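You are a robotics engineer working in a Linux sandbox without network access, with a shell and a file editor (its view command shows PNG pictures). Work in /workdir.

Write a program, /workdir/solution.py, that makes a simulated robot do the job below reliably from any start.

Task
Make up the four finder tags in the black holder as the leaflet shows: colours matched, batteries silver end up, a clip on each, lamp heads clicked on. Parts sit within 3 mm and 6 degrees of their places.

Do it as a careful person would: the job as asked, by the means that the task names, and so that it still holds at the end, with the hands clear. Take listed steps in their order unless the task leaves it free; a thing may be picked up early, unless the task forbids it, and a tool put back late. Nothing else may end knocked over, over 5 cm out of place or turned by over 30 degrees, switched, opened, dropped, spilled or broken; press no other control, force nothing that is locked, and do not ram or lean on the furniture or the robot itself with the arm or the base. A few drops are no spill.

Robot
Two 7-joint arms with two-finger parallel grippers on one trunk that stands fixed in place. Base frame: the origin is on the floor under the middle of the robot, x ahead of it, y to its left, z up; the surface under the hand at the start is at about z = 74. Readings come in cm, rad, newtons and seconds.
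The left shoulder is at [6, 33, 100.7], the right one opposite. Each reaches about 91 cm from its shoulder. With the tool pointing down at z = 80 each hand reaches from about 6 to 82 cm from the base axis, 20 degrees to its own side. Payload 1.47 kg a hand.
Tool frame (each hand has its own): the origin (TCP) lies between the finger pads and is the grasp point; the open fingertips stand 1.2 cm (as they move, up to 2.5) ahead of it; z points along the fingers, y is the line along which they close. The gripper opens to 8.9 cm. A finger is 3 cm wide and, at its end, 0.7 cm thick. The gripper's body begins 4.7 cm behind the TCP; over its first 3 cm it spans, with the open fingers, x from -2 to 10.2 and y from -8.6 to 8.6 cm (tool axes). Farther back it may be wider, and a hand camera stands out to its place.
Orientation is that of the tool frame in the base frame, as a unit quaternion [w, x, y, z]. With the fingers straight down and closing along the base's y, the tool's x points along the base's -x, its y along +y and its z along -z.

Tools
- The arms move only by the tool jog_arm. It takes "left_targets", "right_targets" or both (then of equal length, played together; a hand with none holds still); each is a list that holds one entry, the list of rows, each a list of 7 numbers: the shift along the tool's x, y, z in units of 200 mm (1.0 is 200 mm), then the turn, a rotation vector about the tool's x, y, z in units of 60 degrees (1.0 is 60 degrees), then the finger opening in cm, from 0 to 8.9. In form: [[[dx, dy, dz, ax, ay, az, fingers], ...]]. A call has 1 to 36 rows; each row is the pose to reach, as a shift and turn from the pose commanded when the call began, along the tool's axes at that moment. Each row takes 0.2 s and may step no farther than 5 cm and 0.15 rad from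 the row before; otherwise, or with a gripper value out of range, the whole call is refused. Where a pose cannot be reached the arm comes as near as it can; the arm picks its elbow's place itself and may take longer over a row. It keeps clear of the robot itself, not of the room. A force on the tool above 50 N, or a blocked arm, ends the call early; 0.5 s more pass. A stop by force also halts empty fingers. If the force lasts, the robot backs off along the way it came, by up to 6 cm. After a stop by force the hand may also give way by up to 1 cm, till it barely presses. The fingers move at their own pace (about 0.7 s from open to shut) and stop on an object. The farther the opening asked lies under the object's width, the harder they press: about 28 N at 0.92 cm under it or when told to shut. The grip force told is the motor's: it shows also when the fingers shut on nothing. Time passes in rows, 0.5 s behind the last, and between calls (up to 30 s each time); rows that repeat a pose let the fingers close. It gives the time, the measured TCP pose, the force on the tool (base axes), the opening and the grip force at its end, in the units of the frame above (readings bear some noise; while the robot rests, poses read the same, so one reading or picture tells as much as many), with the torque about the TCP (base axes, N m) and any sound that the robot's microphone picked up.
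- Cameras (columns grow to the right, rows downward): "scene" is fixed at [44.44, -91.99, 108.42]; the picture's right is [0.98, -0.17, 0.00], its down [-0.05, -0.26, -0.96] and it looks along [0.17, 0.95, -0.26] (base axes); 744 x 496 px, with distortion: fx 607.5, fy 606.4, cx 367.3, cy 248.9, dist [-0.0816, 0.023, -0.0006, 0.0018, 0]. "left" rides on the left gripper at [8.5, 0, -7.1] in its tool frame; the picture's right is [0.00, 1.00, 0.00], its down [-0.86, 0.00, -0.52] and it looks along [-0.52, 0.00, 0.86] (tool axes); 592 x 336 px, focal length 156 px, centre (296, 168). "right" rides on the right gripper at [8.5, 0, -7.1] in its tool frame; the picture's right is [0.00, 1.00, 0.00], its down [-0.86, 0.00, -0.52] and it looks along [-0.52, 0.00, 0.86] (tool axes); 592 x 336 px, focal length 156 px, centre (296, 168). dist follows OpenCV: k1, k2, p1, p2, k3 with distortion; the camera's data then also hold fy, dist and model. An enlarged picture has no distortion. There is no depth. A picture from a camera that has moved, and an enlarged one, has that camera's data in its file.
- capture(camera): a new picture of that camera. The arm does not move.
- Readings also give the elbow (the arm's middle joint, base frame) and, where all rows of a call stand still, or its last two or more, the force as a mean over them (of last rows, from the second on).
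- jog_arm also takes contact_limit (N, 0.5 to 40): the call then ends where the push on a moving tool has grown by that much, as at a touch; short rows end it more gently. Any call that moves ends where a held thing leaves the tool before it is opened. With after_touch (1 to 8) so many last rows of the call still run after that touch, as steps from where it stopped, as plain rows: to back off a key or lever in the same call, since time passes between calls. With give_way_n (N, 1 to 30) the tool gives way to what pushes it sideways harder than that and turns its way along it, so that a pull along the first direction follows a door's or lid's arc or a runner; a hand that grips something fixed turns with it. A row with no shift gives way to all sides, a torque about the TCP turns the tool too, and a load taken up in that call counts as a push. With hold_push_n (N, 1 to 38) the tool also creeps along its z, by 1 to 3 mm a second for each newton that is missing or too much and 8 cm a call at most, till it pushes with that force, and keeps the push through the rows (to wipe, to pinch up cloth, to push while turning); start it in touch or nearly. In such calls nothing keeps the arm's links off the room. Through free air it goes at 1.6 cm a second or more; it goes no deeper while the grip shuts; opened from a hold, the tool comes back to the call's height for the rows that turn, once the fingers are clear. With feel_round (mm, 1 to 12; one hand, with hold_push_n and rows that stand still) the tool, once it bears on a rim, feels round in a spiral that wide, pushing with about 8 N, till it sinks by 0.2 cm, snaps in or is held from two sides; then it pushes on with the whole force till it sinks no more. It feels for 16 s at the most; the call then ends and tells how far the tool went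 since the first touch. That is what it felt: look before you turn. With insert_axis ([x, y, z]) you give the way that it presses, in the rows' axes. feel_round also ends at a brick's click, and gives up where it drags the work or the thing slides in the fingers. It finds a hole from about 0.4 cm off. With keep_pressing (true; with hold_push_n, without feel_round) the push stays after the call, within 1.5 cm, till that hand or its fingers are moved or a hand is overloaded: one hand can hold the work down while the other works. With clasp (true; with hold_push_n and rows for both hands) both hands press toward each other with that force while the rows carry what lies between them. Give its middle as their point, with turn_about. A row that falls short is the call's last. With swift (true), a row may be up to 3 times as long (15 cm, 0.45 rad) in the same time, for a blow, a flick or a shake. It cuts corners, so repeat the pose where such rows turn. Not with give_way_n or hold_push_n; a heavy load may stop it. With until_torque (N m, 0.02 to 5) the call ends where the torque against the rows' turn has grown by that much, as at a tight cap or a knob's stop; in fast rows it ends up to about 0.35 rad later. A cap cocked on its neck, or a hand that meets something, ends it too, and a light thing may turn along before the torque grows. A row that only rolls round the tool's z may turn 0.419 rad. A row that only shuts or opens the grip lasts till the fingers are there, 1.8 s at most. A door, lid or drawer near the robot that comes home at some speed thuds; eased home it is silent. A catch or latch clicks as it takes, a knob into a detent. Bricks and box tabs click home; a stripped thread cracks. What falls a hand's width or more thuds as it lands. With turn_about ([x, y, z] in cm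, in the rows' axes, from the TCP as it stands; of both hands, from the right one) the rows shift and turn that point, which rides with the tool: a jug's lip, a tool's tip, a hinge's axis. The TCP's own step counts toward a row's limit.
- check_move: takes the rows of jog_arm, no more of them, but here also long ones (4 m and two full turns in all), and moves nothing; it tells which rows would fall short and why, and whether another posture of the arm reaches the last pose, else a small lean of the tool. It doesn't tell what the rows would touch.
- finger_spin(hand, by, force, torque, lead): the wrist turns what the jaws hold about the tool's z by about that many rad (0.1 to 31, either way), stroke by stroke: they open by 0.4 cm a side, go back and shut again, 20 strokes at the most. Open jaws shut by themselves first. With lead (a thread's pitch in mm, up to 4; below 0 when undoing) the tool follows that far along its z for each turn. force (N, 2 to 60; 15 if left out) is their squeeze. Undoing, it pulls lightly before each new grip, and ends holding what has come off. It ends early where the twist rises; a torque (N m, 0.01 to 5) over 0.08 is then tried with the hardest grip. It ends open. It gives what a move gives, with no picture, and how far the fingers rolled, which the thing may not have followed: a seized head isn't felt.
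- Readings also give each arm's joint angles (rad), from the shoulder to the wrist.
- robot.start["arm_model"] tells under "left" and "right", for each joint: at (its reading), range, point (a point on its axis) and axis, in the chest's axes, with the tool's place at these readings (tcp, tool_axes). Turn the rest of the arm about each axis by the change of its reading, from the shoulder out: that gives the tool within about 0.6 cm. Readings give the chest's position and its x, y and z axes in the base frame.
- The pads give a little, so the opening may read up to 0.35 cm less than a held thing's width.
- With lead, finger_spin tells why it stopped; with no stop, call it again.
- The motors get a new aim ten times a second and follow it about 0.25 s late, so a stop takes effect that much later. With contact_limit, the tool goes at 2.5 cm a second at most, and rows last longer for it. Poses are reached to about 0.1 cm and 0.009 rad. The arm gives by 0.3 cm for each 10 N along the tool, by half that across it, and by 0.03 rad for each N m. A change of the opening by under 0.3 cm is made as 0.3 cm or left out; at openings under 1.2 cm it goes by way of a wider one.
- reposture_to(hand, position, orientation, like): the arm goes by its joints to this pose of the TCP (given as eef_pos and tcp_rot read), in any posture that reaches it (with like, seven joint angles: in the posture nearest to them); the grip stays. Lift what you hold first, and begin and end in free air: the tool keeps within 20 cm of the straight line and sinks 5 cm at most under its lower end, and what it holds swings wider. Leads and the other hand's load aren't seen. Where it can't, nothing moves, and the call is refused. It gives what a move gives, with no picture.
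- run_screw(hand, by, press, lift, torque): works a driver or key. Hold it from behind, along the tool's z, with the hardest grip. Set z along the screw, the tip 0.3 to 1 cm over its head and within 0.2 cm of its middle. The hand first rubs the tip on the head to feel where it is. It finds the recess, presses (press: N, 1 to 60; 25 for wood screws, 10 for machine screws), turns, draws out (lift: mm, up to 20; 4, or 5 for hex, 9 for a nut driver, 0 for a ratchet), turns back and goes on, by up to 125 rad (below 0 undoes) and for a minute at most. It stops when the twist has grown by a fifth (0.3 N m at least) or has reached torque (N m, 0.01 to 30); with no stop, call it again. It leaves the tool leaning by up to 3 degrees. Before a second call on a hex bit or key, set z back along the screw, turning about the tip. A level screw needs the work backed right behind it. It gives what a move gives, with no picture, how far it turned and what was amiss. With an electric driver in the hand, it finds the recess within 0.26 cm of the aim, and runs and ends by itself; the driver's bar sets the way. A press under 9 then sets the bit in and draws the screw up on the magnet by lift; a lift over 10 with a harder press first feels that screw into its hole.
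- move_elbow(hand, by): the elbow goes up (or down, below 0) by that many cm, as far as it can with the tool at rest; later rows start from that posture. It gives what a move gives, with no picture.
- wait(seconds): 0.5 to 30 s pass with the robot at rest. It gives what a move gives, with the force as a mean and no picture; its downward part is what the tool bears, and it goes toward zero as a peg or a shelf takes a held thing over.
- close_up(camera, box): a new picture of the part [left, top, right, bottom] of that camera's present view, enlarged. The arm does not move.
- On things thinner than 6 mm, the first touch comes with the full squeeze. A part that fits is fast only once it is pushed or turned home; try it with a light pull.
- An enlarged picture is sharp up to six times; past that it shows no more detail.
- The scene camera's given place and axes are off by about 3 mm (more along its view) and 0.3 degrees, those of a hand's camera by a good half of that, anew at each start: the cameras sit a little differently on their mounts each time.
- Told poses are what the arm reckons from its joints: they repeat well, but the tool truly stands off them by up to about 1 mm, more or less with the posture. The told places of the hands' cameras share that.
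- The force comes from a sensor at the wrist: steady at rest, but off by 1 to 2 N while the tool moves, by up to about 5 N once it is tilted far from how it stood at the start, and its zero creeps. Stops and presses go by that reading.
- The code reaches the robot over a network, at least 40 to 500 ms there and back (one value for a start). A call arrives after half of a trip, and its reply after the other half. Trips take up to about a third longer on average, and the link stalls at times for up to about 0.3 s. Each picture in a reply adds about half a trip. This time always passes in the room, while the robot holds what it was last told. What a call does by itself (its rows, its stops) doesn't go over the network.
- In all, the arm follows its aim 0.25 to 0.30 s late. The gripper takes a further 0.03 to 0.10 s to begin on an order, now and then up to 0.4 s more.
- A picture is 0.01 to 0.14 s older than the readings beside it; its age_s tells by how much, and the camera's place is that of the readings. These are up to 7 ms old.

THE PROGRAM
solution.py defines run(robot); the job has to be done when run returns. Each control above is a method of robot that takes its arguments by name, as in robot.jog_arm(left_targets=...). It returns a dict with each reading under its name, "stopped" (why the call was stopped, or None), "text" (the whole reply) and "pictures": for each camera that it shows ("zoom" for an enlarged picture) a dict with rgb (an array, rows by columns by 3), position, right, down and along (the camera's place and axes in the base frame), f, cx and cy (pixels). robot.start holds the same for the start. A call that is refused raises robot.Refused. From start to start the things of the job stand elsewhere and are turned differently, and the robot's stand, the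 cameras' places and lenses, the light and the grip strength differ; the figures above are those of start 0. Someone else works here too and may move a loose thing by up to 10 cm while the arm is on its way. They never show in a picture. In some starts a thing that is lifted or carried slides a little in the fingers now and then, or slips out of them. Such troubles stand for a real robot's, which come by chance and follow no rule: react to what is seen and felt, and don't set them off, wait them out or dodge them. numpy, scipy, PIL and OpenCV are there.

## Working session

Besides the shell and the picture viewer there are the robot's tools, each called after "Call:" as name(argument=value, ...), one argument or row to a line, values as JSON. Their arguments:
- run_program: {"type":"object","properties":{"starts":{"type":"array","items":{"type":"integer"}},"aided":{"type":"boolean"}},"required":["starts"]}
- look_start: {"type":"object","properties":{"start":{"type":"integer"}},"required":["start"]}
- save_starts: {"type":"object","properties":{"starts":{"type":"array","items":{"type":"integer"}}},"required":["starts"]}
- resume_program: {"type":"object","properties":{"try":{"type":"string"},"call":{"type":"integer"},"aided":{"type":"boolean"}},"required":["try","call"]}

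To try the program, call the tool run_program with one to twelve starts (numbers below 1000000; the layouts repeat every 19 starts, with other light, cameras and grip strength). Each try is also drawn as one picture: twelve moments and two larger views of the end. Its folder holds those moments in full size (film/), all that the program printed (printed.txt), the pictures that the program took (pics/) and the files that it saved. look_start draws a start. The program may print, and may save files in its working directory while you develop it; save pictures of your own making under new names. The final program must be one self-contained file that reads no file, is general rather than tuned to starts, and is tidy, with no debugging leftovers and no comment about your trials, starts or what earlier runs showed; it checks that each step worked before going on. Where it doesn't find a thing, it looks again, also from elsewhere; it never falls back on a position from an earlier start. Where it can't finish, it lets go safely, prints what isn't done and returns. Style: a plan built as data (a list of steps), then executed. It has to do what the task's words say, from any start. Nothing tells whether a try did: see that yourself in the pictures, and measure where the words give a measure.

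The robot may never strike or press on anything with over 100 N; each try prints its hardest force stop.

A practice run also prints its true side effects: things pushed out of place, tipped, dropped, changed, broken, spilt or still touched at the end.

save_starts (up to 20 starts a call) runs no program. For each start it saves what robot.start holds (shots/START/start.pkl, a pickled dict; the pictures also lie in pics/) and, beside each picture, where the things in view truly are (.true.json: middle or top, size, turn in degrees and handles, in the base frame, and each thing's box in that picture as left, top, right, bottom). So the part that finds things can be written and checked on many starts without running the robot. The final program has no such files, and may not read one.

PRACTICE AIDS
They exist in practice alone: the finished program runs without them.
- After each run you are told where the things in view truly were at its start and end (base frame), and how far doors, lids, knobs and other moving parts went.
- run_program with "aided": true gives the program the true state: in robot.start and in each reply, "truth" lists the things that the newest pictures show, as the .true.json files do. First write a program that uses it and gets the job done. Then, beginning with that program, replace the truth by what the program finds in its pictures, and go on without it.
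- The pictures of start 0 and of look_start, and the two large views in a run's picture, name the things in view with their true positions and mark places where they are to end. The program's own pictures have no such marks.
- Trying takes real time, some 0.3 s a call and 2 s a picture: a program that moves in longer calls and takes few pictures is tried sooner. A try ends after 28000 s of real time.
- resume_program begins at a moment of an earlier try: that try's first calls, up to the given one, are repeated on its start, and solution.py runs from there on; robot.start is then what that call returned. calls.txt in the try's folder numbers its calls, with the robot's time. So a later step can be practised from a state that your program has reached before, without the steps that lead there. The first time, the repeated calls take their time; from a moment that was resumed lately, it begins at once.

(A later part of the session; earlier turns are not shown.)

View /workdir/tmp/show.png

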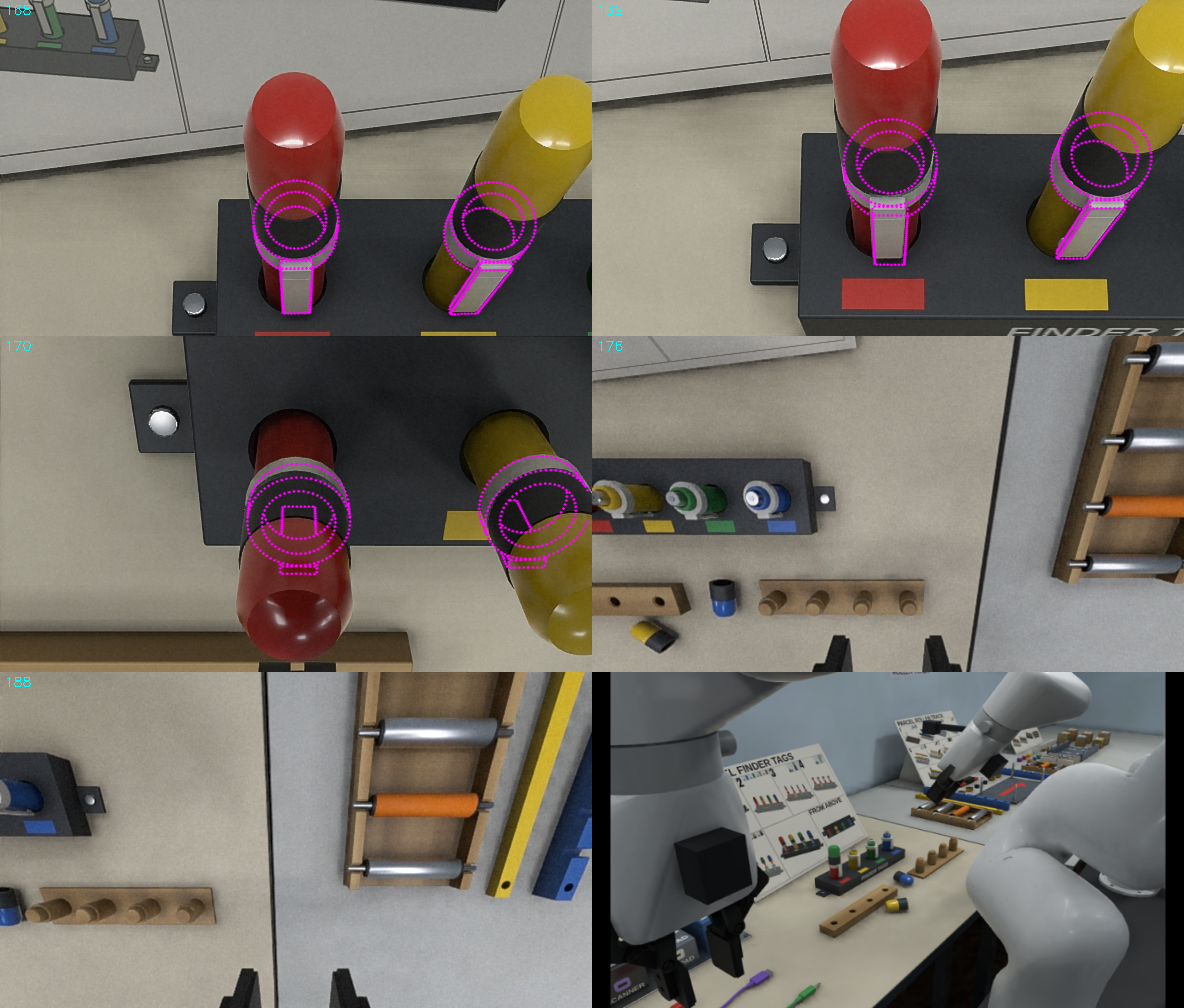

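```bash
cd /workdir; cat src/f_planner.py
```

```text
# ---------------------------------------------------------------- room to move

CELL = 0.1
ROOMS = (0.1, 0.22, 0.4, 0.7)
ROOM_COSTS = np.array([np.inf, 3.0, 1.2, 0.3, 0.0])


def depth_in(cells):
    """For each of these cells, how far it is to the nearest other one."""
    return cv2.distanceTransform(cells.astype(np.uint8), cv2.DIST_L2, 5) * CELL


class Ground:
    """The table as seen from above: where it is bare, and how high other people's things may stand."""

    def __init__(self, holder):
        self.level = holder.at[2, 3]
        self.corner = holder.at[:3, 3] - (45, 55, 0)
        self.counts, self.charted = (800, 1200), False
        self.top, self.bare = np.zeros((2, *self.counts[::-1]), bool)
        self.clutter = np.zeros(self.counts[::-1], np.float32)

    def cells(self, points):
        index = np.round((points[..., :2] - self.corner[:2]) / CELL).astype(np.int32)
        return np.clip(index[..., 1], 0, self.counts[1] - 1), np.clip(index[..., 0], 0, self.counts[0] - 1)

    def raster(self, things):
        heights = np.zeros_like(self.clutter)
        for thing in things:
            points = thing.points
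            np.maximum.at(heights, self.cells(points), points[:, 2] - self.level)
        return heights

    def room(self, things):
        """For each cell, how far it is from these things and from all that is not bare table."""
        return depth_in(self.bare & (self.raster(things) == 0))

    def tally(self, views, things):
        """For each cell, in how many views it is seen at all, as bare table, and as pale."""
        totals = np.zeros((3, *self.clutter.shape), np.float32)
        for view in views:
            clear = ~view.blind & ~np.any([view.cover(thing, 1) for thing in things], axis=0)
            for total, image in zip(totals, (clear, clear & (view.paints == PAINTS.index("table")),
                                             clear & (view.paints == PAINTS.index("grey")))):
                total += view.plan(image.astype(np.float32), self.corner, CELL, self.counts)
        return totals

    def flat(self, votes, seen, things):
        """The cells for which enough of the views speak, and those under the things."""
        return (votes > 0.45 * np.maximum(seen, 1)) | (cv2.dilate(self.raster(things), disc(0.8, CELL)) > 0)

    def stretch(self, cells, thing):
        """The unbroken stretch of these cells on which a thing lies."""
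        cells = cv2.morphologyEx(cells.astype(np.uint8), cv2.MORPH_OPEN, disc(1.5, CELL))
        labels = cv2.connectedComponents(cv2.morphologyEx(cells, cv2.MORPH_CLOSE, disc(2.0, CELL)))[1]
        return (labels > 0) & (labels == labels[self.cells(thing.middle)])

    def heaps(self, seen, bare, pale):
        """Beyond the top, pale clutter may slope up as the leaflet does; any other is taken as a tall box too."""
        boxes = cv2.morphologyEx((~self.top & (seen > 0.5) & (pale + bare < 0.3 * seen)).astype(np.uint8),
                                 cv2.MORPH_OPEN, disc(1.2, CELL))
        return np.maximum(np.minimum(1.5 * depth_in(~self.top), 22), 8.5 * boxes).astype(np.float32)

    def chart(self, views, things):
        seen, bare, pale = self.tally(views, things)
        flat = self.flat(bare, seen, things)
        self.top = self.stretch(flat, things[0])
        self.bare = flat & self.top
        self.clutter = self.heaps(seen, bare, pale)
        self.clutter[:, :np.flatnonzero(self.top.sum(axis=0) > 200)[0] + 10] = 0
        self.charted = True
        keep_ground(self)  #dev

    def annex(self, views, things, stray):
        """A part lies beside the top and level with it, so the pale ground round it is a table too."""
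        seen, bare, pale = self.tally(views, things)
        near = depth_in(self.raster([stray]) == 0) < 14
        self.top |= self.stretch(near & self.flat(bare + pale, seen, things), stray)
        self.clutter[near] = np.minimum(self.clutter, self.heaps(seen, bare, pale))[near]
        keep_ground(self)  #dev


class Terrain:
    """The heights of all things on the table, widened by several margins."""

    def __init__(self, ground, things):
        self.ground = ground
        heights = ground.raster(things)
        widened = [cv2.dilate(heights, disc(room, CELL)) for room in ROOMS]
        self.layers = [np.where(layer > 0, layer + room, 0.06 + 0.25 * room) for layer, room in zip(widened, ROOMS)]
        self.wide = np.maximum(cv2.dilate(widened[-1], disc(0.8, CELL)), cv2.dilate(ground.clutter, disc(0.5, CELL)))

    def placed(self, tools, points):
        world = points @ tools[:, :3, :3].transpose(0, 2, 1).astype(np.float32) + tools[:, None, :3, 3]
        return self.ground.cells(world), world[..., 2] - self.ground.level

    def cost(self, tools, points):
        """How cramped it is for points of the tool's frame to come straight down to each tool pose."""
        costs = []
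        for k in range(0, len(tools), 100):
            cells, heights = self.placed(tools[k:k + 100], points)
            room = np.sum([np.all(heights > layer[cells], axis=1) for layer in self.layers], axis=0)
            into = np.max(self.ground.clutter[cells] - heights, axis=1)
            costs.append(ROOM_COSTS[room] + np.where(into > 0, 10 + 3 * into, np.clip(into + 1.5, 0, None) ** 2))
        return np.concatenate(costs)

    def lift(self, tools, points, unknown=0):
        """By how much each tool pose must rise to pass well over everything, and over unknown things so high."""
        cells, heights = self.placed(tools, points)
        return np.max(np.maximum(self.wide[cells], unknown) - heights, axis=1) + 1.2


# ---------------------------------------------------------------- grips

Grip = namedtuple("Grip", "part width cost rough", defaults=(False,))
Kind = namedtuple("Kind", "name shape grips mouth overhang play touch")
Move = namedtuple("Move", "cost arm part tool grip slack goals")
Push = namedtuple("Push", "cost arm part tool shift")
SLACKS = {0.9: 0.0, 0.45: 1.2}
CLIP_LEANS = np.arange(-168, 181, 15)


def grip_at(lean, spin, anchor, across, depth, width):
    """The part's pose in the tool's frame, when its anchor lies between the pads, depth behind the tips.

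    At lean 0 the tool points down the part's axis; a positive lean turns the camera toward its top.
    """
    rotation = turn(EZ * spin) @ frame(-EZ, -EX) @ turn(EY * lean)
    return inverse(pose(anchor - rotation @ (across, 0, tip_reach(width) - depth), rotation))


def bite(part, width, line):
    """How much of a contact line lies well on the pads."""
    points = apply(part, np.linspace(*line, 41))
    behind = tip_reach(width) - points[:, 2]
    on_pads = (np.abs(points[:, 0]) < PAD_HALF_WIDTH - 0.12) & (behind > 0.25) & (behind < PAD_LENGTH)
    return on_pads.mean() * np.linalg.norm(line[1] - line[0])


def lean_cost(lean):
    """Aiming is surest where the camera looks nearly down the part's axis."""
    return float(np.clip(abs(lean - 45 * DEG) / (45 * DEG) - 0.4, 0, 1.5) ** 2)


def round_grips(width, ends, heights, depths, least, enough):
    grips = []
    for lean, height, depth in itertools.product(np.arange(-170, 181, 10) * DEG, heights, depths):
        part = grip_at(lean, 0, height * EZ, 0, depth, width)
        held = bite(part, width, np.outer(ends, EZ))
        if held >= least:
            grips.append(Grip(part, width, 2 * max(1 - held / enough, 0) + lean_cost(lean)))
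    return grips


def ring_grips():
    """A clip's ring has twelve flats: it sits firmly on these, and may roll off a corner."""
    holds = [(lean, across, depth) for lean in CLIP_LEANS
             for across, depth in ((0, 0.6), (0, 0.85), (0.7, 0.7), (-0.7, 0.7), (0, 1.1))]
    holds += [(lean, across, 0.22) for lean in (0, 180) for across in (0, 0.7, -0.7)]
    holds += [(lean, across, depth) for lean in CLIP_LEANS if 60 < abs(lean) < 120
              for across in (1.05, -1.05) for depth in (0.6, 0.4)]
    grips = []
    spins = {0: 1.4, 15: 0, -15: 0, 30: 1.6, -30: 1.6, 55: 1.8, -55: 1.8, 75: 2, -75: 2, 90: 1.4}
    for (angle, askew), half in itertools.product(spins.items(), (0, 180)):
        spin = (angle + half) * DEG
        closing = heading(spin + 90 * DEG)
        extent = CLIP.points @ closing
        width, anchor = np.ptp(extent), RING_HEIGHT / 2 * EZ + closing * (extent.max() + extent.min()) / 2
        for lean, across, depth in holds:
            cost = askew + lean_cost(lean * DEG) + abs(depth - 0.85) + abs(across)
            part = grip_at(lean * DEG, spin, anchor, across, depth, width)
            grips.append(Grip(part, round(width, 2), cost, rough=abs(across) > 1 or abs(angle) == 75))
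    return grips


def pinches(closing, width, faces):
    """Grips on two flat faces of a clip, given by points midway between them, where the rest leaves room."""
    anchor, grips = faces.mean(axis=0), []
    rest = CLIP.points[np.abs((CLIP.points - anchor) @ closing) > width / 2 + 0.02]
    for angle, side in itertools.product(np.arange(0, 360, 15) * DEG, (1, -1)):
        rotation = frame(side * closing)[:, [1, 2, 0]] @ turn(EY * angle)
        (x, _, z), (rest_x, _, rest_z) = ((faces - anchor) @ rotation).T, ((rest - anchor) @ rotation).T
        for across in np.arange(-7, 8) * 0.3:
            on_pads = np.abs(x - across) < PAD_HALF_WIDTH - 0.12
            deepest = rest_z[np.abs(rest_x - across) < PAD_HALF_WIDTH + 0.25].min(initial=z.max()) - 0.15
            for tip in np.arange(deepest, z.min(), -0.35):
                held = np.mean(on_pads & (z < tip - 0.2))
                if held > 0.12:
                    tool = pose(anchor + rotation @ (across, 0, tip - tip_reach(width)), rotation)
                    grips.append(Grip(inverse(tool), width, 5 - 3 * min(held, 0.4), rough=True))
    return grips


def clip_grips():
    return (ring_grips() + pinches(EZ, RING_HEIGHT, rings(1.11, [RING_HEIGHT / 2], 48))
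            + pinches(EY, 0.97, lattice([1.45], [0], np.linspace(-2.3, 0.6, 30))))


def end_grips(length, depth):
    """Grips from end to end, to free a lying part that has no room at its sides."""
    rotation = np.column_stack([-EY, EZ, -EX])
    tools = [pose(length / 2 * EZ - rotation @ (across, 0, tip_reach(length) - depth), rotation)
             for across in (-1.15, -0.6, 0, 0.6, 1.15)]
    return [Grip(inverse(tool), length, 4, rough=True) for tool in tools]


# A part meets the rim of its seat when it is mouth short of where it is let go, and is clear of the
# seat overhang higher up.  It goes in if it is off by no more than play, and is lowered with touch N.
BARRELS = Kind("barrel", BARREL, end_grips(BARREL_TOP, 0.7)
               + round_grips(2.18, (0.1, BARREL_SHOULDER), (2.5, 3.3, 4.0, 4.6), (0.4, 0.8, 1.2), 1.2, 2.0),
               mouth=HOLDER_TOP - HOLE_FLOOR, overhang=0, play=0.15, touch=8)
BATTERIES = Kind("battery", BATTERY, end_grips(BATTERY_TOP, 0.33)
                 + round_grips(1.0, (0, 4.25), (2.2, 3.4, 3.8, 4.2), (0.33, 0.55, 0.8), 0.6, 1.2),
                 mouth=1.8, overhang=0, play=0.11, touch=4)
CLIPS = Kind("clip", CLIP, clip_grips(), mouth=BARREL_TOP - BARREL_SHOULDER, overhang=1.2, play=0.07, touch=2.5)
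HEADS = Kind("lamp head", HEAD, end_grips(HEAD_TOP, 0.7)
             + round_grips(2.55, (0, 3.39), (1.5, 2.0, 2.5, 3.0), (0.2, 0.45, 0.7, 1.0), 1.3, 2.4),
             mouth=BARREL_TOP - BARREL_SHOULDER - RING_HEIGHT, overhang=0.8, play=0.1, touch=4)
KINDS = {kind.shape: kind for kind in (BARRELS, BATTERIES, CLIPS, HEADS)}


def spun(shape, at, step=15):
    """The poses that a part of this shape looks the same in."""
    if shape is CLIP:
        return at[None]
    at = pose(at[:3, 3], frame(at[:3, 2], EZ if abs(at[2, 2]) < 0.9 else EX))
    return np.array([at @ pose(rotation=turn(EZ * angle)) for angle in np.arange(0, 360, step) * DEG])


def slant_cost(tools):
    """Tools are best kept near upright, with the fingers closing level."""
    tilt, roll = np.arccos(np.clip(-tools[:, 2, 2], -1, 1)), np.abs(np.arcsin(np.clip(tools[:, 2, 1], -1, 1)))
    cost = 0.5 * (tilt / (50 * DEG)) ** 3 + (roll / (12 * DEG)) ** 2 + 3 * (tilt > 82 * DEG)
    return np.where((tilt < 97 * DEG) & (roll < 35 * DEG), cost, np.inf)


def pick_options(part, terrain, arms, breadth):
    """The ways to take a part, as moves that have no goals yet; the cheapest first."""
    grips = KINDS[part.shape].grips
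    sunk = max(terrain.ground.level - part.points[:, 2].min(), 0)
    poses = spun(part.shape, shifted(part.at, sunk * EZ))
    tools = (poses[None] @ np.array([inverse(grip.part) for grip in grips])[:, None]).reshape(-1, 4, 4)
    which = np.repeat(np.arange(len(grips)), len(poses))
    slant = slant_cost(tools)
    costs = slant + np.array([grip.cost for grip in grips])[which]
    for miss in part.misses:
        costs += 3 * ((np.linalg.norm(tools[:, :3, 3] - miss[:3, 3], axis=1) < 2.5)
                      & (np.einsum("nij,ij->n", tools[:, :3, :3], miss[:3, :3]) > 1 + 2 * np.cos(25 * DEG)))
    widths = np.array([grip.width for grip in grips])[which]
    tips = tools[:, 2, 3] + tools[:, 2, 2] * tip_reach(widths) - 1.6 * np.abs(tools[:, 2, 0])
    usable = np.flatnonzero((slant < 4.5) & (tips > terrain.ground.level + 0.08))
    usable = usable[np.argsort(costs[usable])[:breadth]]
    cramped, slacks = np.full(len(tools), np.inf), np.zeros(len(tools))
    for width, (slack, extra) in itertools.product(set(widths[usable]), SLACKS.items()):
        some = usable[(widths[usable] == width) & (cramped[usable] > extra)]
        if len(some):
            cost = terrain.cost(tools[some], hand_points(round(width + slack, 1))) + extra
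            slacks[some] = np.where(cost < cramped[some], slack, slacks[some])
            cramped[some] = np.minimum(cost, cramped[some])
    usable = usable[np.isfinite(cramped[usable])]
    moves = {}
    for arm, extra in arms.items() if len(usable) else ():
        raised = tools[usable] + pose(5 * EZ) - np.eye(4)
        totals = costs[usable] + cramped[usable] + arm.chain.solve(raised)[1] + extra
        for i, total in sorted(zip(usable, totals), key=lambda item: item[1]):
            if np.isfinite(total):
                moves.setdefault((arm, which[i]), Move(total, arm, part, tools[i], grips[which[i]], slacks[i], None))
    return sorted(moves.values(), key=lambda move: move.cost)


def best_setting(arm, held, width, goals, terrain, inertia=0.0):
    """Cost and index of the goal pose to which an arm brings a part best, held as it is.

    inertia is the cost of turning the tool by a rad from how it stands.
    """
    tools = goals @ inverse(held)
    costs = slant_cost(tools)
    if inertia:
        costs += inertia * np.array([gap(tool, arm.tool)[1] for tool in tools])
    for stage in (lambda some: arm.chain.solve(some + pose(3 * EZ) - np.eye(4))[1],
                  lambda some: terrain.cost(some, hand_points(round(width + 0.8, 1))),
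                  lambda some: 0.3 * terrain.cost(some, hand_points(round(width, 1)))):
        usable = np.isfinite(costs)
        if usable.any():
            costs[usable] += stage(tools[usable])
    return float(costs.min()), int(costs.argmin())


def best_move(options, goals, terrain, limit=np.inf):
    """The cheapest of the options, counting in what it costs to bring the part to one of the goals."""
    best, barred = None, set()
    for move in options:
        if move.cost >= limit:
            break
        key = move.arm, tuple(np.round(move.grip.part[:3, :3], 2).ravel())
        tools = goals @ inverse(move.grip.part)
        if key in barred or move.cost + slant_cost(tools).min() >= limit:
            continue
        cost = move.cost + best_setting(move.arm, move.grip.part, move.grip.width, goals, terrain)[0]
        if cost < limit:
            best, limit = move._replace(cost=cost, goals=goals), cost
        elif not np.isfinite(cost) and not np.isfinite(move.arm.chain.solve(tools)[1] + slant_cost(tools)).any():
            barred.add(key)
    return best


def slideways(part, others, ground):
    """The shifts by which a part can be slid to where there is more room, each with its cost."""
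    heights, room, points = ground.raster(others), ground.room(others), part.points
    lengths = np.arange(0, 8.1, 0.5)
    for way in map(heading, np.arange(0, 360, 7.5) * DEG):
        swept = points + lengths[:, None, None] * way
        hits = np.sum(heights[ground.cells(swept)] > swept[..., 2] - ground.level + 0.1, axis=1)
        rooms = np.minimum(room[ground.cells(swept)].min(axis=1), 2.2)
        costs = np.where(np.minimum.accumulate(hits <= hits[0]), 2 * (2.2 - rooms) + 0.2 * lengths, np.inf)
        rolling = 6 * np.linalg.norm(np.cross(way, part.at[:3, 2])) if part.shape in ROUND else 0
        roomier = np.flatnonzero((rooms > rooms[0] + 0.6) & np.isfinite(costs))
        for k in {roomier[0], roomier[costs[roomier].argmin()]} if len(roomier) else ():
            yield lengths[k] * way, costs[k] + rolling


def pushes_by(part, shift, cost, ground):
    """The places behind a part from which the shut fingertips give it a shift; off its middle it may turn away."""
    way, tips = unit(shift), ground.level + 0.25
    aside = np.cross(EZ, way)
    ahead, beside = np.array([way, aside]) @ (part.points[part.points[:, 2] > tips] - part.middle).T
    for quarter, side, space in itertools.product(range(4), np.arange(-7, 8) * 0.4, (0.3, 1.0)):
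        half_depth, half_width = (0.72, 1.6) if quarter % 2 else (1.6, 0.72)
        lane = np.abs(beside - side) < half_width
        if lane.any() and np.ptp(beside[lane]) > 0.45:
            spot = part.middle + (ahead[lane].min() - half_depth - space) * way + side * aside
            tool = pose(np.r_[spot[:2], tips + tip_reach(0)], turn(EZ * quarter * 90 * DEG) @ frame(-EZ, way))
            yield Push(cost + (1 + 2 * abs(side)) / half_width, None, part, tool, shift + space * way)


def best_push(part, things, firm, ground, arms):
    """The cheapest way to push a part into the open with the shut fingertips, round the firm things; or None."""
    pushes = [push for shift, cost in slideways(part, firm, ground) for push in pushes_by(part, shift, cost, ground)]
    before, beside = Terrain(ground, things), Terrain(ground, firm)
    cramped = before.cost(np.array([push.tool for push in pushes]), hand_points(0)) if pushes else []
    pushes = [push._replace(cost=push.cost + cost) for push, cost in zip(pushes, cramped) if np.isfinite(cost)]
    if not pushes:
        return None
    starts, costs = np.array([push.tool for push in pushes]), np.array([push.cost for push in pushes])
    for share in np.linspace(0.2, 1, 5):
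        ends = np.array([shifted(push.tool, share * push.shift) for push in pushes])
        costs += 0.4 * beside.cost(ends, hand_points(0))
    totals = np.array([costs + extra + np.maximum(arm.chain.solve(starts + pose(5 * EZ) - np.eye(4))[1],
                                                  arm.chain.solve(ends)[1]) for arm, extra in arms.items()])
    side, best = np.unravel_index(totals.argmin(), totals.shape)
    return pushes[best]._replace(cost=totals.min(), arm=list(arms)[side]) if np.isfinite(totals.min()) else None
```

```bash
cd /workdir; for r in 172 175; do echo == $r; grep -n -B22 -A16 "can't be fitted" runs/043_start$r/log.txt | cut -c1-200 | grep -v '   view'; done; grep -l "can't be fitted" runs/03[4-7]*/printed.txt
```

```text
== 172
884-   #552 rep r 0  t 1112.700 [24.94, -54.94, 102.02] w 0.000 g 22.600 F [0.2, -0.2, 0.3] q [-0.87, -0.66, 0.0, 2.46, 0.0, 1.34, -0.86]  
885-   #553 rep l 0  t 1115.700 [59.54, -4.97, 106.89] w 0.000 g 22.900 F [-0.9, 0.1, 0.1] q [0.8, 0.64, 0.02, 0.96, -0.56, 1.52, -1.6]  
886-   #554 jog l 8  t 1118.300 [62.9, -7.26, 81.76] w 3.490 g 0.100 F [-0.7, 0.5, 0.2] q [0.77, 0.94, 0.0, 1.14, -0.63, 1.1, -1.35]  
889-track blue lamp head 0.769 107.677 [0.107 0.102 0.039] 0.729
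890-   #557 jog l 2  t 1119.900 [63.06, -7.13, 81.32] w 3.490 g 0.100 F [-0.6, 0.1, 0.2] q [0.77, 0.95, -0.0, 1.14, -0.64, 1.09, -1.34]  
891-   #558 jog l 11 {'contact_limit': 6} t 1122.800 [63.0, -7.14, 77.26] w 3.490 g 0.000 F [-0.4, 0.4, 0.0] q [0.77, 1.01, -0.01, 1.14, -0.66, 1.03, -1.31]  
893-track blue lamp head 0.894 70.856 [-0.033 -0.068 0.028] 0.179
894-   #560 jog l 2  t 1124.300 [62.99, -7.13, 77.24] w 2.560 g 24.500 F [-0.5, 0.4, 0.1] q [0.77, 1.01, -0.01, 1.14, -0.66, 1.03, -1.31]  
896-load blue lamp head 0.761 71.187 [-0.001 -0.002 0.007] [0.024 0.099 0.073] 
897-  setting 3.782 11
898-  stand off [2.898 -0.777 3.000] 3.690
899-   #562 jog l 25  t 1130.600 [72.67, -13.27, 88.5] w 2.560 g 23.900 F [-0.6, -0.3, 0.4] q [1.08, 1.04, -0.74, 1.35, -0.59, -0.02, 1.2]  
900-   #563 jog l 2  t 1131.700 [73.09, -13.54, 88.4] w 2.560 g 24.700 F [-0.7, 0.3, 0.0] q [1.06, 1.07, -0.74, 1.33, -0.54, -0.05, 1.26]  
902-load blue lamp head 0.802 111.517 [-0.015 0.002 0.013] [-0.048 0.171 -0.145] 
904-base blue barrel 0.466 57.281 [-0.008 0.077 0.013] [-0.129 -0.386]
905-  setting inf 0
906:TROUBLE the blue lamp head can't be fitted as it is held 
907-   #566 jog l 2  t 1136.000 [73.08, -13.55, 88.43] w 2.560 g 24.500 F [-0.7, 0.4, 0.0] q [1.06, 1.07, -0.74, 1.33, -0.54, -0.05, 1.26]  
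908-   #567 jog l 8  t 1138.200 [73.13, -13.55, 91.48] w 2.560 g 24.500 F [-0.7, 0.2, 0.0] q [1.04, 0.99, -0.69, 1.34, -0.55, -0.01, 1.2]  
909-   #568 jog l 21  t 1143.600 [53.26, 4.6, 79.67] w 2.560 g 23.600 F [-0.8, 0.1, -0.2] q [0.73, 0.93, -0.14, 1.16, -0.12, 1.57, -0.41]  
911-load blue lamp head 0.716 113.737 [-0.013 0.002 0.014] [-0.031 -0.168 -0.054] 
912-   #570 jog l 3  t 1147.300 [53.31, 4.54, 78.47] w 2.560 g 24.900 F [-0.7, 0.2, 0.3] q [0.72, 0.95, -0.14, 1.16, -0.11, 1.55, -0.41]  
913-   #571 jog l 9 {'contact_limit': 4} t 1149.800 [53.28, 4.6, 77.23] w 2.560 g 24.400 F [-1.3, 0.7, 2.1] q [0.72, 0.96, -0.14, 1.16, -0.11, 1.53, -0.41]  
914-   #572 jog l 2  t 1151.000 [53.3, 4.6, 77.21] w 3.350 g 0.000 F [-0.5, 0.4, -0.1] q [0.72, 0.96, -0.14, 1.17, -0.11, 1.53, -0.41]  
915-   #573 jog l 6  t 1152.900 [53.32, 4.62, 82.73] w 3.350 g 0.000 F [-0.6, 0.2, 0.1] q [0.72, 0.89, -0.14, 1.14, -0.12, 1.63, -0.42]  
916-   #574 jog l 12  t 1156.700 [51.02, 5.06, 88.56] w 3.350 g 0.100 F [-0.5, 0.4, 0.0] q [0.72, 0.5, -0.28, 1.59, 0.27, 1.35, 0.36]  
918-   #576 jog l 8  t 1160.100 [43.41, 5.09, 84.76] w 3.350 g 0.000 F [-0.5, 0.3, 0.2] q [1.02, 0.05, -0.34, 2.45, -0.52, 0.41, 1.14]  
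920-inspect blue lamp head 0.896 [51.72 6.609 75.23]z[0.504 -0.863 -0.036]x[0.018 -0.031 0.999]
921-MOVE blue blue lamp head left fit 3.784 [53.19 4.085 77.13]z[-0.105 0.180 -0.978]x[0.494 -0.844 -0.209] lean 80.000 0.900 spin 0.000
922-   #578 jog l 13  t 1165.800 [53.17, 4.2, 81.68] w 3.350 g 0.100 F [-0.8, 0.1, 0.2] q [0.64, 0.59, -0.08, 1.65, -0.06, 1.09, -0.43]  
== 175
738-   #452 jog r 2  t 989.500 [61.94, -7.31, 94.29] w 3.490 g 0.000 F [0.6, 0.4, 0.3] q [0.56, 0.54, -0.18, 1.38, 0.09, 1.24, -0.14]  
739-   #453 rep r 0  t 991.900 [46.65, -19.9, 99.33] w 3.490 g 0.000 F [0.2, 0.7, 0.4] q [0.1, 0.11, -0.02, 1.86, 0.4, 1.56, 0.76]  
740-   #454 jog r 6  t 994.200 [46.58, -19.84, 81.53] w 3.490 g 0.000 F [0.5, 0.3, 0.6] q [0.11, 0.35, 0.0, 2.07, 0.46, 1.14, 0.59]  
743-track blue lamp head 0.951 137.869 [0.017 0.138 0.134] 0.343
744-   #457 jog r 2  t 996.800 [46.64, -19.71, 81.26] w 3.490 g 0.000 F [0.6, 0.3, 0.9] q [0.11, 0.36, 0.0, 2.07, 0.46, 1.13, 0.59]  
745-   #458 jog r 11 {'contact_limit': 6} t 1000.000 [46.67, -19.72, 77.26] w 3.490 g 0.000 F [0.4, 0.4, 0.6] q [0.11, 0.44, 0.01, 2.08, 0.48, 1.05, 0.55]  
747-track blue lamp head 0.924 113.495 [0.017 -0.042 0.005] 0.087
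748-   #460 jog r 2  t 1002.200 [46.69, -19.73, 77.26] w 2.520 g 24.500 F [0.5, 0.3, 0.4] q [0.11, 0.45, 0.01, 2.06, 0.48, 1.06, 0.56]  
750-load blue lamp head 0.941 112.480 [0.020 -0.005 -0.054] [0.097 0.090 0.293] 
751-  setting 3.560 19
752-  stand off [-4.834 -1.274 0.092] 4.978
753-   #462 jog r 24  t 1009.200 [56.26, -16.92, 84.59] w 2.520 g 24.500 F [0.6, 0.6, 0.2] q [-0.37, 0.66, 0.4, 1.75, 0.72, 1.26, -1.83]  
754-   #463 jog r 5  t 1011.200 [57.88, -16.48, 85.47] w 2.520 g 24.500 F [0.7, 0.4, 0.2] q [-0.44, 0.71, 0.48, 1.72, 0.74, 1.26, -2.24]  
756-load blue lamp head 0.938 110.807 [0.004 0.000 -0.010] [-0.001 0.040 -0.006] 
758-base blue barrel 0.787 63.187 [0.064 0.045 0.024] [0.236 -1.780]
759-  setting inf 0
760:TROUBLE the blue lamp head can't be fitted as it is held 
761-   #466 jog r 2  t 1017.200 [57.87, -16.48, 85.47] w 2.520 g 24.600 F [0.6, 0.3, 0.3] q [-0.44, 0.71, 0.48, 1.72, 0.74, 1.26, -2.24]  
762-   #467 jog r 8  t 1019.900 [57.82, -16.49, 88.4] w 2.520 g 24.100 F [0.6, 0.3, 0.1] q [-0.45, 0.66, 0.49, 1.72, 0.75, 1.3, -2.2]  
763-   #468 jog r 22  t 1025.600 [44.46, -3.83, 79.77] w 2.520 g 24.800 F [0.2, 0.5, 0.3] q [0.56, 0.71, 0.09, 1.52, 0.0, 1.47, 0.11]  
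765-load blue lamp head 0.880 112.800 [-0.009 0.000 0.008] [0.016 -0.108 0.043] 
766-   #470 jog r 3  t 1030.000 [44.51, -3.76, 78.39] w 2.520 g 24.200 F [0.4, 0.5, 0.6] q [0.56, 0.74, 0.09, 1.52, -0.0, 1.44, 0.11]  
767-   #471 jog r 8 {'contact_limit': 4} t 1032.600 [44.5, -3.79, 77.23] w 2.520 g 24.700 F [0.3, 1.0, 1.2] q [0.56, 0.75, 0.09, 1.52, -0.0, 1.42, 0.11]  
768-   #472 jog r 2  t 1034.500 [44.49, -3.79, 77.23] w 3.360 g 0.100 F [0.3, 1.0, 0.9] q [0.56, 0.75, 0.09, 1.52, -0.0, 1.42, 0.11]  
769-   #473 jog r 6  t 1036.700 [44.5, -3.8, 82.71] w 3.360 g 0.000 F [0.3, 0.6, 0.7] q [0.55, 0.67, 0.09, 1.5, 0.0, 1.53, 0.12]  
770-   #474 jog r 7  t 1040.100 [42.17, -4.03, 88.61] w 3.360 g 0.200 F [0.5, 0.7, 0.9] q [0.55, 0.26, 0.05, 1.93, 0.17, 1.21, 0.52]  
772-   #476 jog r 8  t 1044.200 [34.48, -4.02, 84.76] w 3.360 g 0.100 F [0.7, 0.4, 0.6] q [0.64, -0.12, 0.22, 2.62, -0.56, 0.46, 1.34]  
774-inspect blue lamp head 0.905 [42.26 -5.114 75.28]z[0.867 0.497 -0.037]x[0.032 0.019 0.999]
775-MOVE blue blue lamp head right fit 3.953 [45.05 -3.514 77.13]z[-0.461 -0.265 -0.847]x[0.734 0.422 -0.532] lean 60.000 0.900 spin 0.000
776-   #478 jog r 11  t 1051.900 [44.94, -3.43, 81.66] w 3.360 g 0.100 F [0.4, 0.8, 0.4] q [0.52, 0.71, 0.14, 1.47, -0.02, 1.52, 0.14]  
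```

```bash
cd /workdir; diff tmp/src_037/e_arm.py src/e_arm.py; diff tmp/src_037/b_geometry.py src/b_geometry.py; sed -n '/^class Chain/,$p' src/e_arm.py src/b_geometry.py | head -260
```

```text
40c40,43
<         """Elbow-up joint angles for tool poses, and how awkward each posture is (inf: out of reach)."""
---
>         """Elbow-up joint angles for tool poses, and how awkward each posture is (inf: out of reach).
> 
>         A posture is awkward near the joints' limits, and with the wrist near the other shoulder.
>         """
57a61
>         apart = np.linalg.norm(points[:, 5:, :2] - self.points[0, :2] * (1, -1), axis=2).min(axis=1)
59c63,64
<                                    joints[:, 5] - 0.15, 2.9 - joints[:, 5], 2.2 - np.abs(joints[:, 4])])
---
>                                    joints[:, 5] - 0.15, 2.9 - joints[:, 5], 2.2 - np.abs(joints[:, 4]),
>                                    (apart - 22) / 10])
class Chain:
    """An arm's joints, to foresee its posture at a tool pose."""

    def __init__(self, start, side):
        model = start["arm_model"][side]
        chest = pose(start["chest position"], np.transpose(start["chest axes"]))
        self.zero = np.array(model["at"])
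        self.points = apply(chest, model["point"])
        self.axes = unit(np.array(model["axis"]) @ chest[:3, :3].T)
        self.tool = chest @ pose(model["tcp"], Rotation.from_matrix(np.transpose(model["tool_axes"])).as_matrix())

    def forward(self, joints):
        """Tool poses, and points and axes of the joints, for rows of joint angles."""
        moved = np.tile(np.eye(4), (len(joints), 1, 1))
        points, axes = [], []
        for point, axis, angles in zip(self.points, self.axes, (joints - self.zero).T):
            points.append(moved[:, :3, :3] @ point + moved[:, :3, 3])
            axes.append(moved[:, :3, :3] @ axis)
            moved[:, :3, :3] = moved[:, :3, :3] @ Rotation.from_rotvec(np.outer(angles, axis)).as_matrix()
            moved[:, :3, 3] = points[-1] - moved[:, :3, :3] @ point
        return moved @ self.tool, np.stack(points, axis=1), np.stack(axes, axis=1)

    def solve(self, targets):
        """Elbow-up joint angles for tool poses, and how awkward each posture is (inf: out of reach).

        A posture is awkward near the joints' limits, and with the wrist near the other shoulder.
        """
        wrists = targets[:, :3, 3] - 24 * targets[:, :3, 2] - self.points[0]
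        joints = np.tile([0, 0.3, 0, 1.8, 0, 1.3, 0], (len(targets), 1))
        joints[:, 0] = np.arctan2(wrists[:, 1], wrists[:, 0]) * np.sign(self.axes[0, 2])
        freedom = np.array([1, 1, 0.15, 1, 1, 1, 1])
        for k in range(24):
            tools, points, axes = self.forward(joints)
            turns = turn_vector(targets[:, :3, :3] @ tools[:, :3, :3].transpose(0, 2, 1))
            if k < 2:
                joints[:, 6] += np.sum(turns * axes[:, 6], axis=1)
                continue
            error = np.hstack([(targets[:, :3, 3] - tools[:, :3, 3]) / 30, turns])
            rates = np.concatenate([np.cross(axes, tools[:, None, :3, 3] - points) / 30, axes], axis=2)
            rates = rates * freedom[:, None]
            normal = rates.transpose(0, 2, 1) @ rates + 2e-3 * np.eye(6)
            steps = (rates @ np.linalg.solve(normal, error[..., None]))[..., 0] * freedom
            joints += steps / np.maximum(np.abs(steps).max(axis=1, keepdims=True) / 0.3, 1)
        joints[:, 6] = (joints[:, 6] + np.pi) % (2 * np.pi) - np.pi
        apart = np.linalg.norm(points[:, 5:, :2] - self.points[0, :2] * (1, -1), axis=2).min(axis=1)
        margins = np.column_stack([joints[:, 3] - 0.75, 2.95 - joints[:, 3], 2.75 - np.abs(joints[:, 6]),
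                                   joints[:, 5] - 0.15, 2.9 - joints[:, 5], 2.2 - np.abs(joints[:, 4]),
                                   (apart - 22) / 10])
        cost = np.sum(np.clip(1 - margins / 0.4, 0, None) ** 2, axis=1) + 0.05 * joints[:, 6] ** 2
        reached = (np.linalg.norm(error, axis=1) < 0.01) & (margins.min(axis=1) > -0.12)
        return joints, np.where(reached, cost + 6 * (margins.min(axis=1) < 0), np.inf)


class Arm:
    """One arm with its gripper and camera."""

    def __init__(self, robot, side):
        self.robot, self.side = robot, side
        self.outward = EY if side == "left" else -EY
        self.chain = Chain(robot.start, side)
        self.width = WIDEST
        self.mount, self.calibrated = MOUNT, False
        self.tint = USUAL_TINT
        self.offset, self.snapped = np.zeros(3), False
        self.read(robot.start)
        self.first_view = View(robot.start["pictures"][side], MOUNT, self.opening, self.tint)
        self.agree_with(self.first_view, 1.0)

    def read(self, reply, sent=None):
        """Take in the readings.  Rows count from the commanded pose, which the tool misses by a hair."""
        reading = {key[len(self.side) + 1:]: value for key, value in reply.items() if key.startswith(self.side)}
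        turned = Rotation.from_quat(np.roll(reading["tcp_rot"], -1)).as_matrix()
        self.tool = pose(self.offset + reading["eef_pos"], turned)
        self.aim = self.tool
        if sent is not None and not reply["stopped"] and gap(sent, self.tool)[0] < 0.2:
            self.aim = between(sent, self.tool, 0.3)
        self.joints = np.array(reading["joint angles"])
        self.opening = reading["opening"]
        self.force = np.array(reading.get("mean force", reading["contact_force"]))
        self.stopped = reply["stopped"]
        self.snapped |= "snap" in reply["text"]

    def agree_with(self, view, share):
        """The readings and the camera's data place the tool a little apart; the camera's place counts."""
        shift = share * (view.tool - self.tool)[:3, 3]
        self.offset, self.tool, self.aim = self.offset + shift, shifted(self.tool, shift), shifted(self.aim, shift)

    def rows(self, poses):
        steps = [inverse(self.aim) @ target for target in poses]
        return [[[*map(float, step[:3, 3] / 20), *map(float, turn_vector(step[:3, :3]) / (60 * DEG)),
                  float(self.width)] for step in steps]]

    def follow(self, poses, **options):
        """Play poses as rows; returns why the arm stopped early, or None."""
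        while poses:
            count = next((k for k, target in enumerate(poses[:36]) if gap(self.tool, target)[1] > 2.4), 36)
            sent, poses = poses[:count], poses[count:]
            self.read(self.robot.jog_arm(**{self.side + "_targets": self.rows(sent)}, **options), sent[-1])
            if self.stopped or (poses and gap(self.tool, sent[-1])[0] > 1):
                return self.stopped or "it fell short"
        return None

    def line(self, waypoints, pace):
        return self.line_from(self.aim, waypoints, pace)

    @staticmethod
    def line_from(start, waypoints, pace):
        """Poses from start through waypoints, at most pace cm apart."""
        stops = [start, *waypoints]
        gaps = np.array([gap(a, b) for a, b in zip(stops, stops[1:])])
        ends = np.cumsum(np.maximum(gaps[:, 0] / pace, gaps[:, 1] / min(0.11, pace / 10)) + 1e-6)
        poses = []
        for way in np.linspace(0, ends[-1], int(ends[-1]) + 2)[1:]:
            k = min(np.searchsorted(ends, way), len(ends) - 1)
            begun = ends[k - 1] if k else 0
            poses.append(between(stops[k], stops[k + 1], (way - begun) / (ends[k] - begun)))
        return poses

    def go(self, *waypoints, pace=3.0, loosely=False):
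        """Move through waypoints in free air; loosely means that it may end short of the last."""
        stopped = self.follow(self.line(waypoints, pace) + [waypoints[-1]])
        distance, angle = gap(self.tool, waypoints[-1])
        if self.stopped:
            raise Trouble(f"the {self.side} arm was stopped: {stopped}")
        if not loosely and (distance > 0.4 or angle > 2 * DEG):
            raise FellShort(f"the {self.side} arm fell short")

    def nudge(self, shift, pace=0.4, **options):
        return self.follow(self.line([shifted(self.aim, shift)], pace), **options)

    def align(self, target, axis):
        """Go to a pose, and creep till the tool is within a hair of it across an axis."""
        self.go(target, pace=0.4)
        for hair in (0.03, 0.04, 0.05, 0.06, 0.07):
            error = np.cross(np.cross(axis, (target - self.tool)[:3, 3]), axis)
            if np.linalg.norm(error) < hair:
                return
            self.nudge(error)

    def set_fingers(self, width):
        self.width = float(np.clip(width, 0, WIDEST))
        self.follow([self.aim] * 2)

    def reposture(self, target):
        joints = self.chain.solve(target[None])[0][0]
        told = shifted(target, -self.offset)
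        self.read(self.robot.reposture_to(
            hand=self.side, position=told[:3, 3].tolist(), like=joints.tolist(),
            orientation=np.roll(Rotation.from_matrix(told[:3, :3]).as_quat(), 1).tolist()))

    def view(self, points=None):
        """A picture: the whole view, or one enlarged as far as it still holds the points."""
        if points is None:
            picture = self.robot.capture(camera=self.side)["pictures"][self.side]
        else:
            wide = self.first_view
            pixels = wide.project(apply(wide.camera @ inverse(self.tool @ self.mount), points))[0]
            low, high = np.clip(pixels.min(axis=0), 0, wide.size), np.clip(pixels.max(axis=0), 0, wide.size)
            half = wide.size / 2 * np.clip(np.max((high - low) / wide.size), 1 / 6, 0.9)
            middle = np.clip((low + high) / 2, half, wide.size - half)
            box = np.r_[middle - half, middle + half].tolist()
            picture = self.robot.close_up(camera=self.side, box=box)["pictures"]["zoom"]
        view = View(picture, self.mount, self.opening, self.tint)
        self.agree_with(view, 0.6)
        keep(view, picture, self)  #dev
        return view

    def calibrate(self):
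        """Find how the camera truly sits on the hand, from where it sees the fingertips."""
        views = []
        for width, sides in ((WIDEST, [(-1,), (1,)]), (2.4, [(-1, 1)])):
            self.set_fingers(width)
            for both in sides:
                tips = lattice([-2, 2], np.outer(both, width / 2 + np.array([-0.5, 1.3])).ravel(),
                               tip_reach(width) + np.array([-1.6, 0.4]))
                views.append(self.view(apply(self.tool, tips)))
        found = fit([finger_marks(view.opening) for view in views], views, np.eye(4),
                    (0.2,) * 3 + (0.003,) * 3, 0.2, None, held=True, pivot=MOUNT[:3, 3])
        note("calibrate", self.side, found.at[:3, 3], turn_vector(found.at[:3, :3]), found.support)  #dev
        if found.support > 0.5:
            self.mount, self.calibrated = inverse(found.at) @ self.mount, True

# ---------------------------------------------------------------- poses

EX, EY, EZ = np.eye(3)
DEG = np.pi / 180


def unit(v):
    v = np.asarray(v, float)
    return v / np.maximum(np.linalg.norm(v, axis=-1, keepdims=True), 1e-12)


def turn(vector):
    """Rotation matrix of a rotation vector."""
    return cv2.Rodrigues(np.asarray(vector, float).reshape(3, 1))[0]


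def turn_vector(matrix):
    return Rotation.from_matrix(matrix).as_rotvec()


def angle_between(a, b):
    return float(np.arccos(np.clip(unit(a) @ unit(b), -1, 1)))


def pose(position=(0, 0, 0), rotation=None):
    t = np.eye(4)
    t[:3, 3] = position
    if rotation is not None:
        t[:3, :3] = rotation
    return t


def inverse(t):
    return pose(-t[:3, :3].T @ t[:3, 3], t[:3, :3].T)


def apply(t, points):
    return np.asarray(points, float) @ t[:3, :3].T + t[:3, 3]


def shifted(t, shift):
    return pose(t[:3, 3] + shift, t[:3, :3])


def turned_about(t, point, vector):
    r = turn(vector)
    return pose(point + r @ (t[:3, 3] - point), r @ t[:3, :3])


def frame(z, x=EX):
    """Rotation whose z axis is z and whose x axis is as near to x as can be."""
    z = unit(z)
    y = np.cross(z, x)
    y = unit(y if np.linalg.norm(y) > 1e-6 else np.cross(z, np.roll(x, 1)))
    return np.column_stack([np.cross(y, z), y, z])


def heading(angle):
    return np.array([np.cos(angle), np.sin(angle), 0.0])


def gap(a, b):
    """Distance and angle between two poses."""
    cosine = (np.trace(a[:3, :3].T @ b[:3, :3]) - 1) / 2
    return float(np.linalg.norm(a[:3, 3] - b[:3, 3])), float(np.arccos(np.clip(cosine, -1, 1)))


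def between(a, b, share):
    step = turn_vector(a[:3, :3].T @ b[:3, :3])
    return pose(a[:3, 3] + share * (b[:3, 3] - a[:3, 3]), a[:3, :3] @ turn(share * step))


# ---------------------------------------------------------------- solids

def line_samples(a, b, spacing):
    count = max(2, int(np.linalg.norm(b - a) / spacing + 0.37))
    return a + np.outer((np.arange(count) + 0.5) / count, b - a), np.tile(unit(b - a), (count, 1))
```

```bash
cd /workdir; grep -n -A3 -B4 "setting inf" runs/043_start17[25]/log.txt | grep view; sed -n '/^def restore/,/^def [a-z]*(/p' dev/*.py | head -60; grep -rn "def restore" --include=*.py . | head
```

```text
runs/043_start172/log.txt-901-   view 196 f 565
runs/043_start172/log.txt-903-   view 197 f 756
runs/043_start175/log.txt-755-   view 171 f 545
runs/043_start175/log.txt-757-   view 172 f 726
def restore(robot, n):
    """A job in the state it had at view n of the resumed try."""
    job = Job(robot); DEV['job'] = job; run = '/workdir/runs/' + RESUME
    for k in range(n + 1):
        d = pickle.load(open('%s/v%03d.pkl' % (run, k), 'rb')); arm = job.arms[d['side'] == 'right']
        arm.mount, arm.tint = d['mount'], d['tint']; arm.calibrated = not np.allclose(arm.mount, MOUNT)
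    st = d['state']; job.arm = arm
    for t, at, tag in zip(job.fixtures + job.parts, st['at'], st['tag']): t.at, t.tag = at, tag
    for t, ex in zip(job.fixtures + job.parts, st.get('extra', ())): t.__dict__.update(ex)
    for a in job.arms: a.read(robot.now); a.width = a.opening
    if st['load']: job.load = Load(job.parts[st['load'][0]], *st['load'][1:]); arm.width = job.load.width - SQUEEZE
    job.ground = Ground(job.holder)
    if os.path.exists(run + '/ground.npz'): job.ground.__dict__.update(np.load(run + '/ground.npz')); job.ground.charted = True; keep_ground(job.ground)
    return job
def keep_ground(g):
    if DEV['live']: np.savez_compressed('ground.npz', top=g.top, bare=g.bare, clutter=g.clutter, corner=g.corner)
def held_truth(view, part, at):
    w = view.tool @ at; p = part.shape.points @ w[:3, :3].T + w[:3, 3]; c = apply(w, part.shape.middle)
    ts = [t for t in DEV['truth'] or () if t['name'].endswith(KINDS[part.shape].name)]
    if not ts: return ''
    t = min(ts, key=lambda t: np.linalg.norm(t['centre'] - c))
    return 'true-est(tool) ' + fmt((t['centre'] - c) @ view.tool[:3, :3]) + ' tilt %s vs %.1f' % (t['tilt'], np.degrees(np.arccos(np.clip(w[2, 2], -1, 1))))
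class Guard(BaseException): pass
class Logged:
    def __init__(s, robot):
        s.robot = robot; s.start = robot.start; s.Refused = robot.Refused; DEV['live'] = True; DEV['truth'] = robot.start.get('truth')
        pickle.dump(robot.start, open('start.pkl', 'wb'))
    @classmethod
    def resumed(cls, robot, run):
        s = cls(robot); s.now = robot.start; s.start = pickle.load(open('/workdir/runs/%s/start.pkl' % run, 'rb')); pickle.dump(s.start, open('start.pkl', 'wb')); return s
    def __getattr__(s, name):
        def call(**kw):
            DEV['calls'] += 1
            if DEV['calls'] == 1150 or (DEV.get('troubles', 0) > 9 and not DEV.get('cut')): DEV['cut'] = True; raise Guard()
            r = getattr(s.robot, name)(**kw)
            if r.get('truth'): DEV['truth'] = r['truth']
            if name not in ('capture', 'close_up', 'check_move'):
                h = kw.get('hand') or ('left' if 'left_targets' in kw else 'right')
                rows = kw.get(h + '_targets', [[]])[0]
                extra = [l for l in r['text'].split('\n') if not l.startswith(('left_', 'right_', 'chest', 'time', 'truth', 'left joints', 'right joints'))]
                note('   #%d' % DEV['calls'], name[:3], h[0], len(rows), {k: v for k, v in kw.items() if k not in ('hand', 'position', 'orientation', 'like') and 'targets' not in k} or '', 't', r['time'], r[h + '_eef_pos'], 'w', r[h + '_opening'], 'g', r[h + '_grip_force'], 'F', r[h + '_contact_force'], 'q', np.round(r[h + '_joint angles'], 2).tolist(), r['stopped'] or '', ' | '.join(extra)[:300])
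            return r
        return call
_run = run
def run(robot):
./solution.py:2548:def restore(robot, n):
./dev/devhooks.py:26:def restore(robot, n):
./runs/023_start57/solution.py:2378:def restore(robot, n):
./runs/014_start3/solution.py:1830:def restore(robot, n):
./runs/038_start109/solution.py:2538:def restore(robot, n):
./runs/031_start126/solution.py:2421:def restore(robot, n):
./runs/025_start63/solution.py:2404:def restore(robot, n):
./runs/023_start47/solution.py:2378:def restore(robot, n):
./runs/043_start180/solution.py:2548:def restore(robot, n):
./runs/040_start116/solution.py:2562:def restore(robot, n):
```

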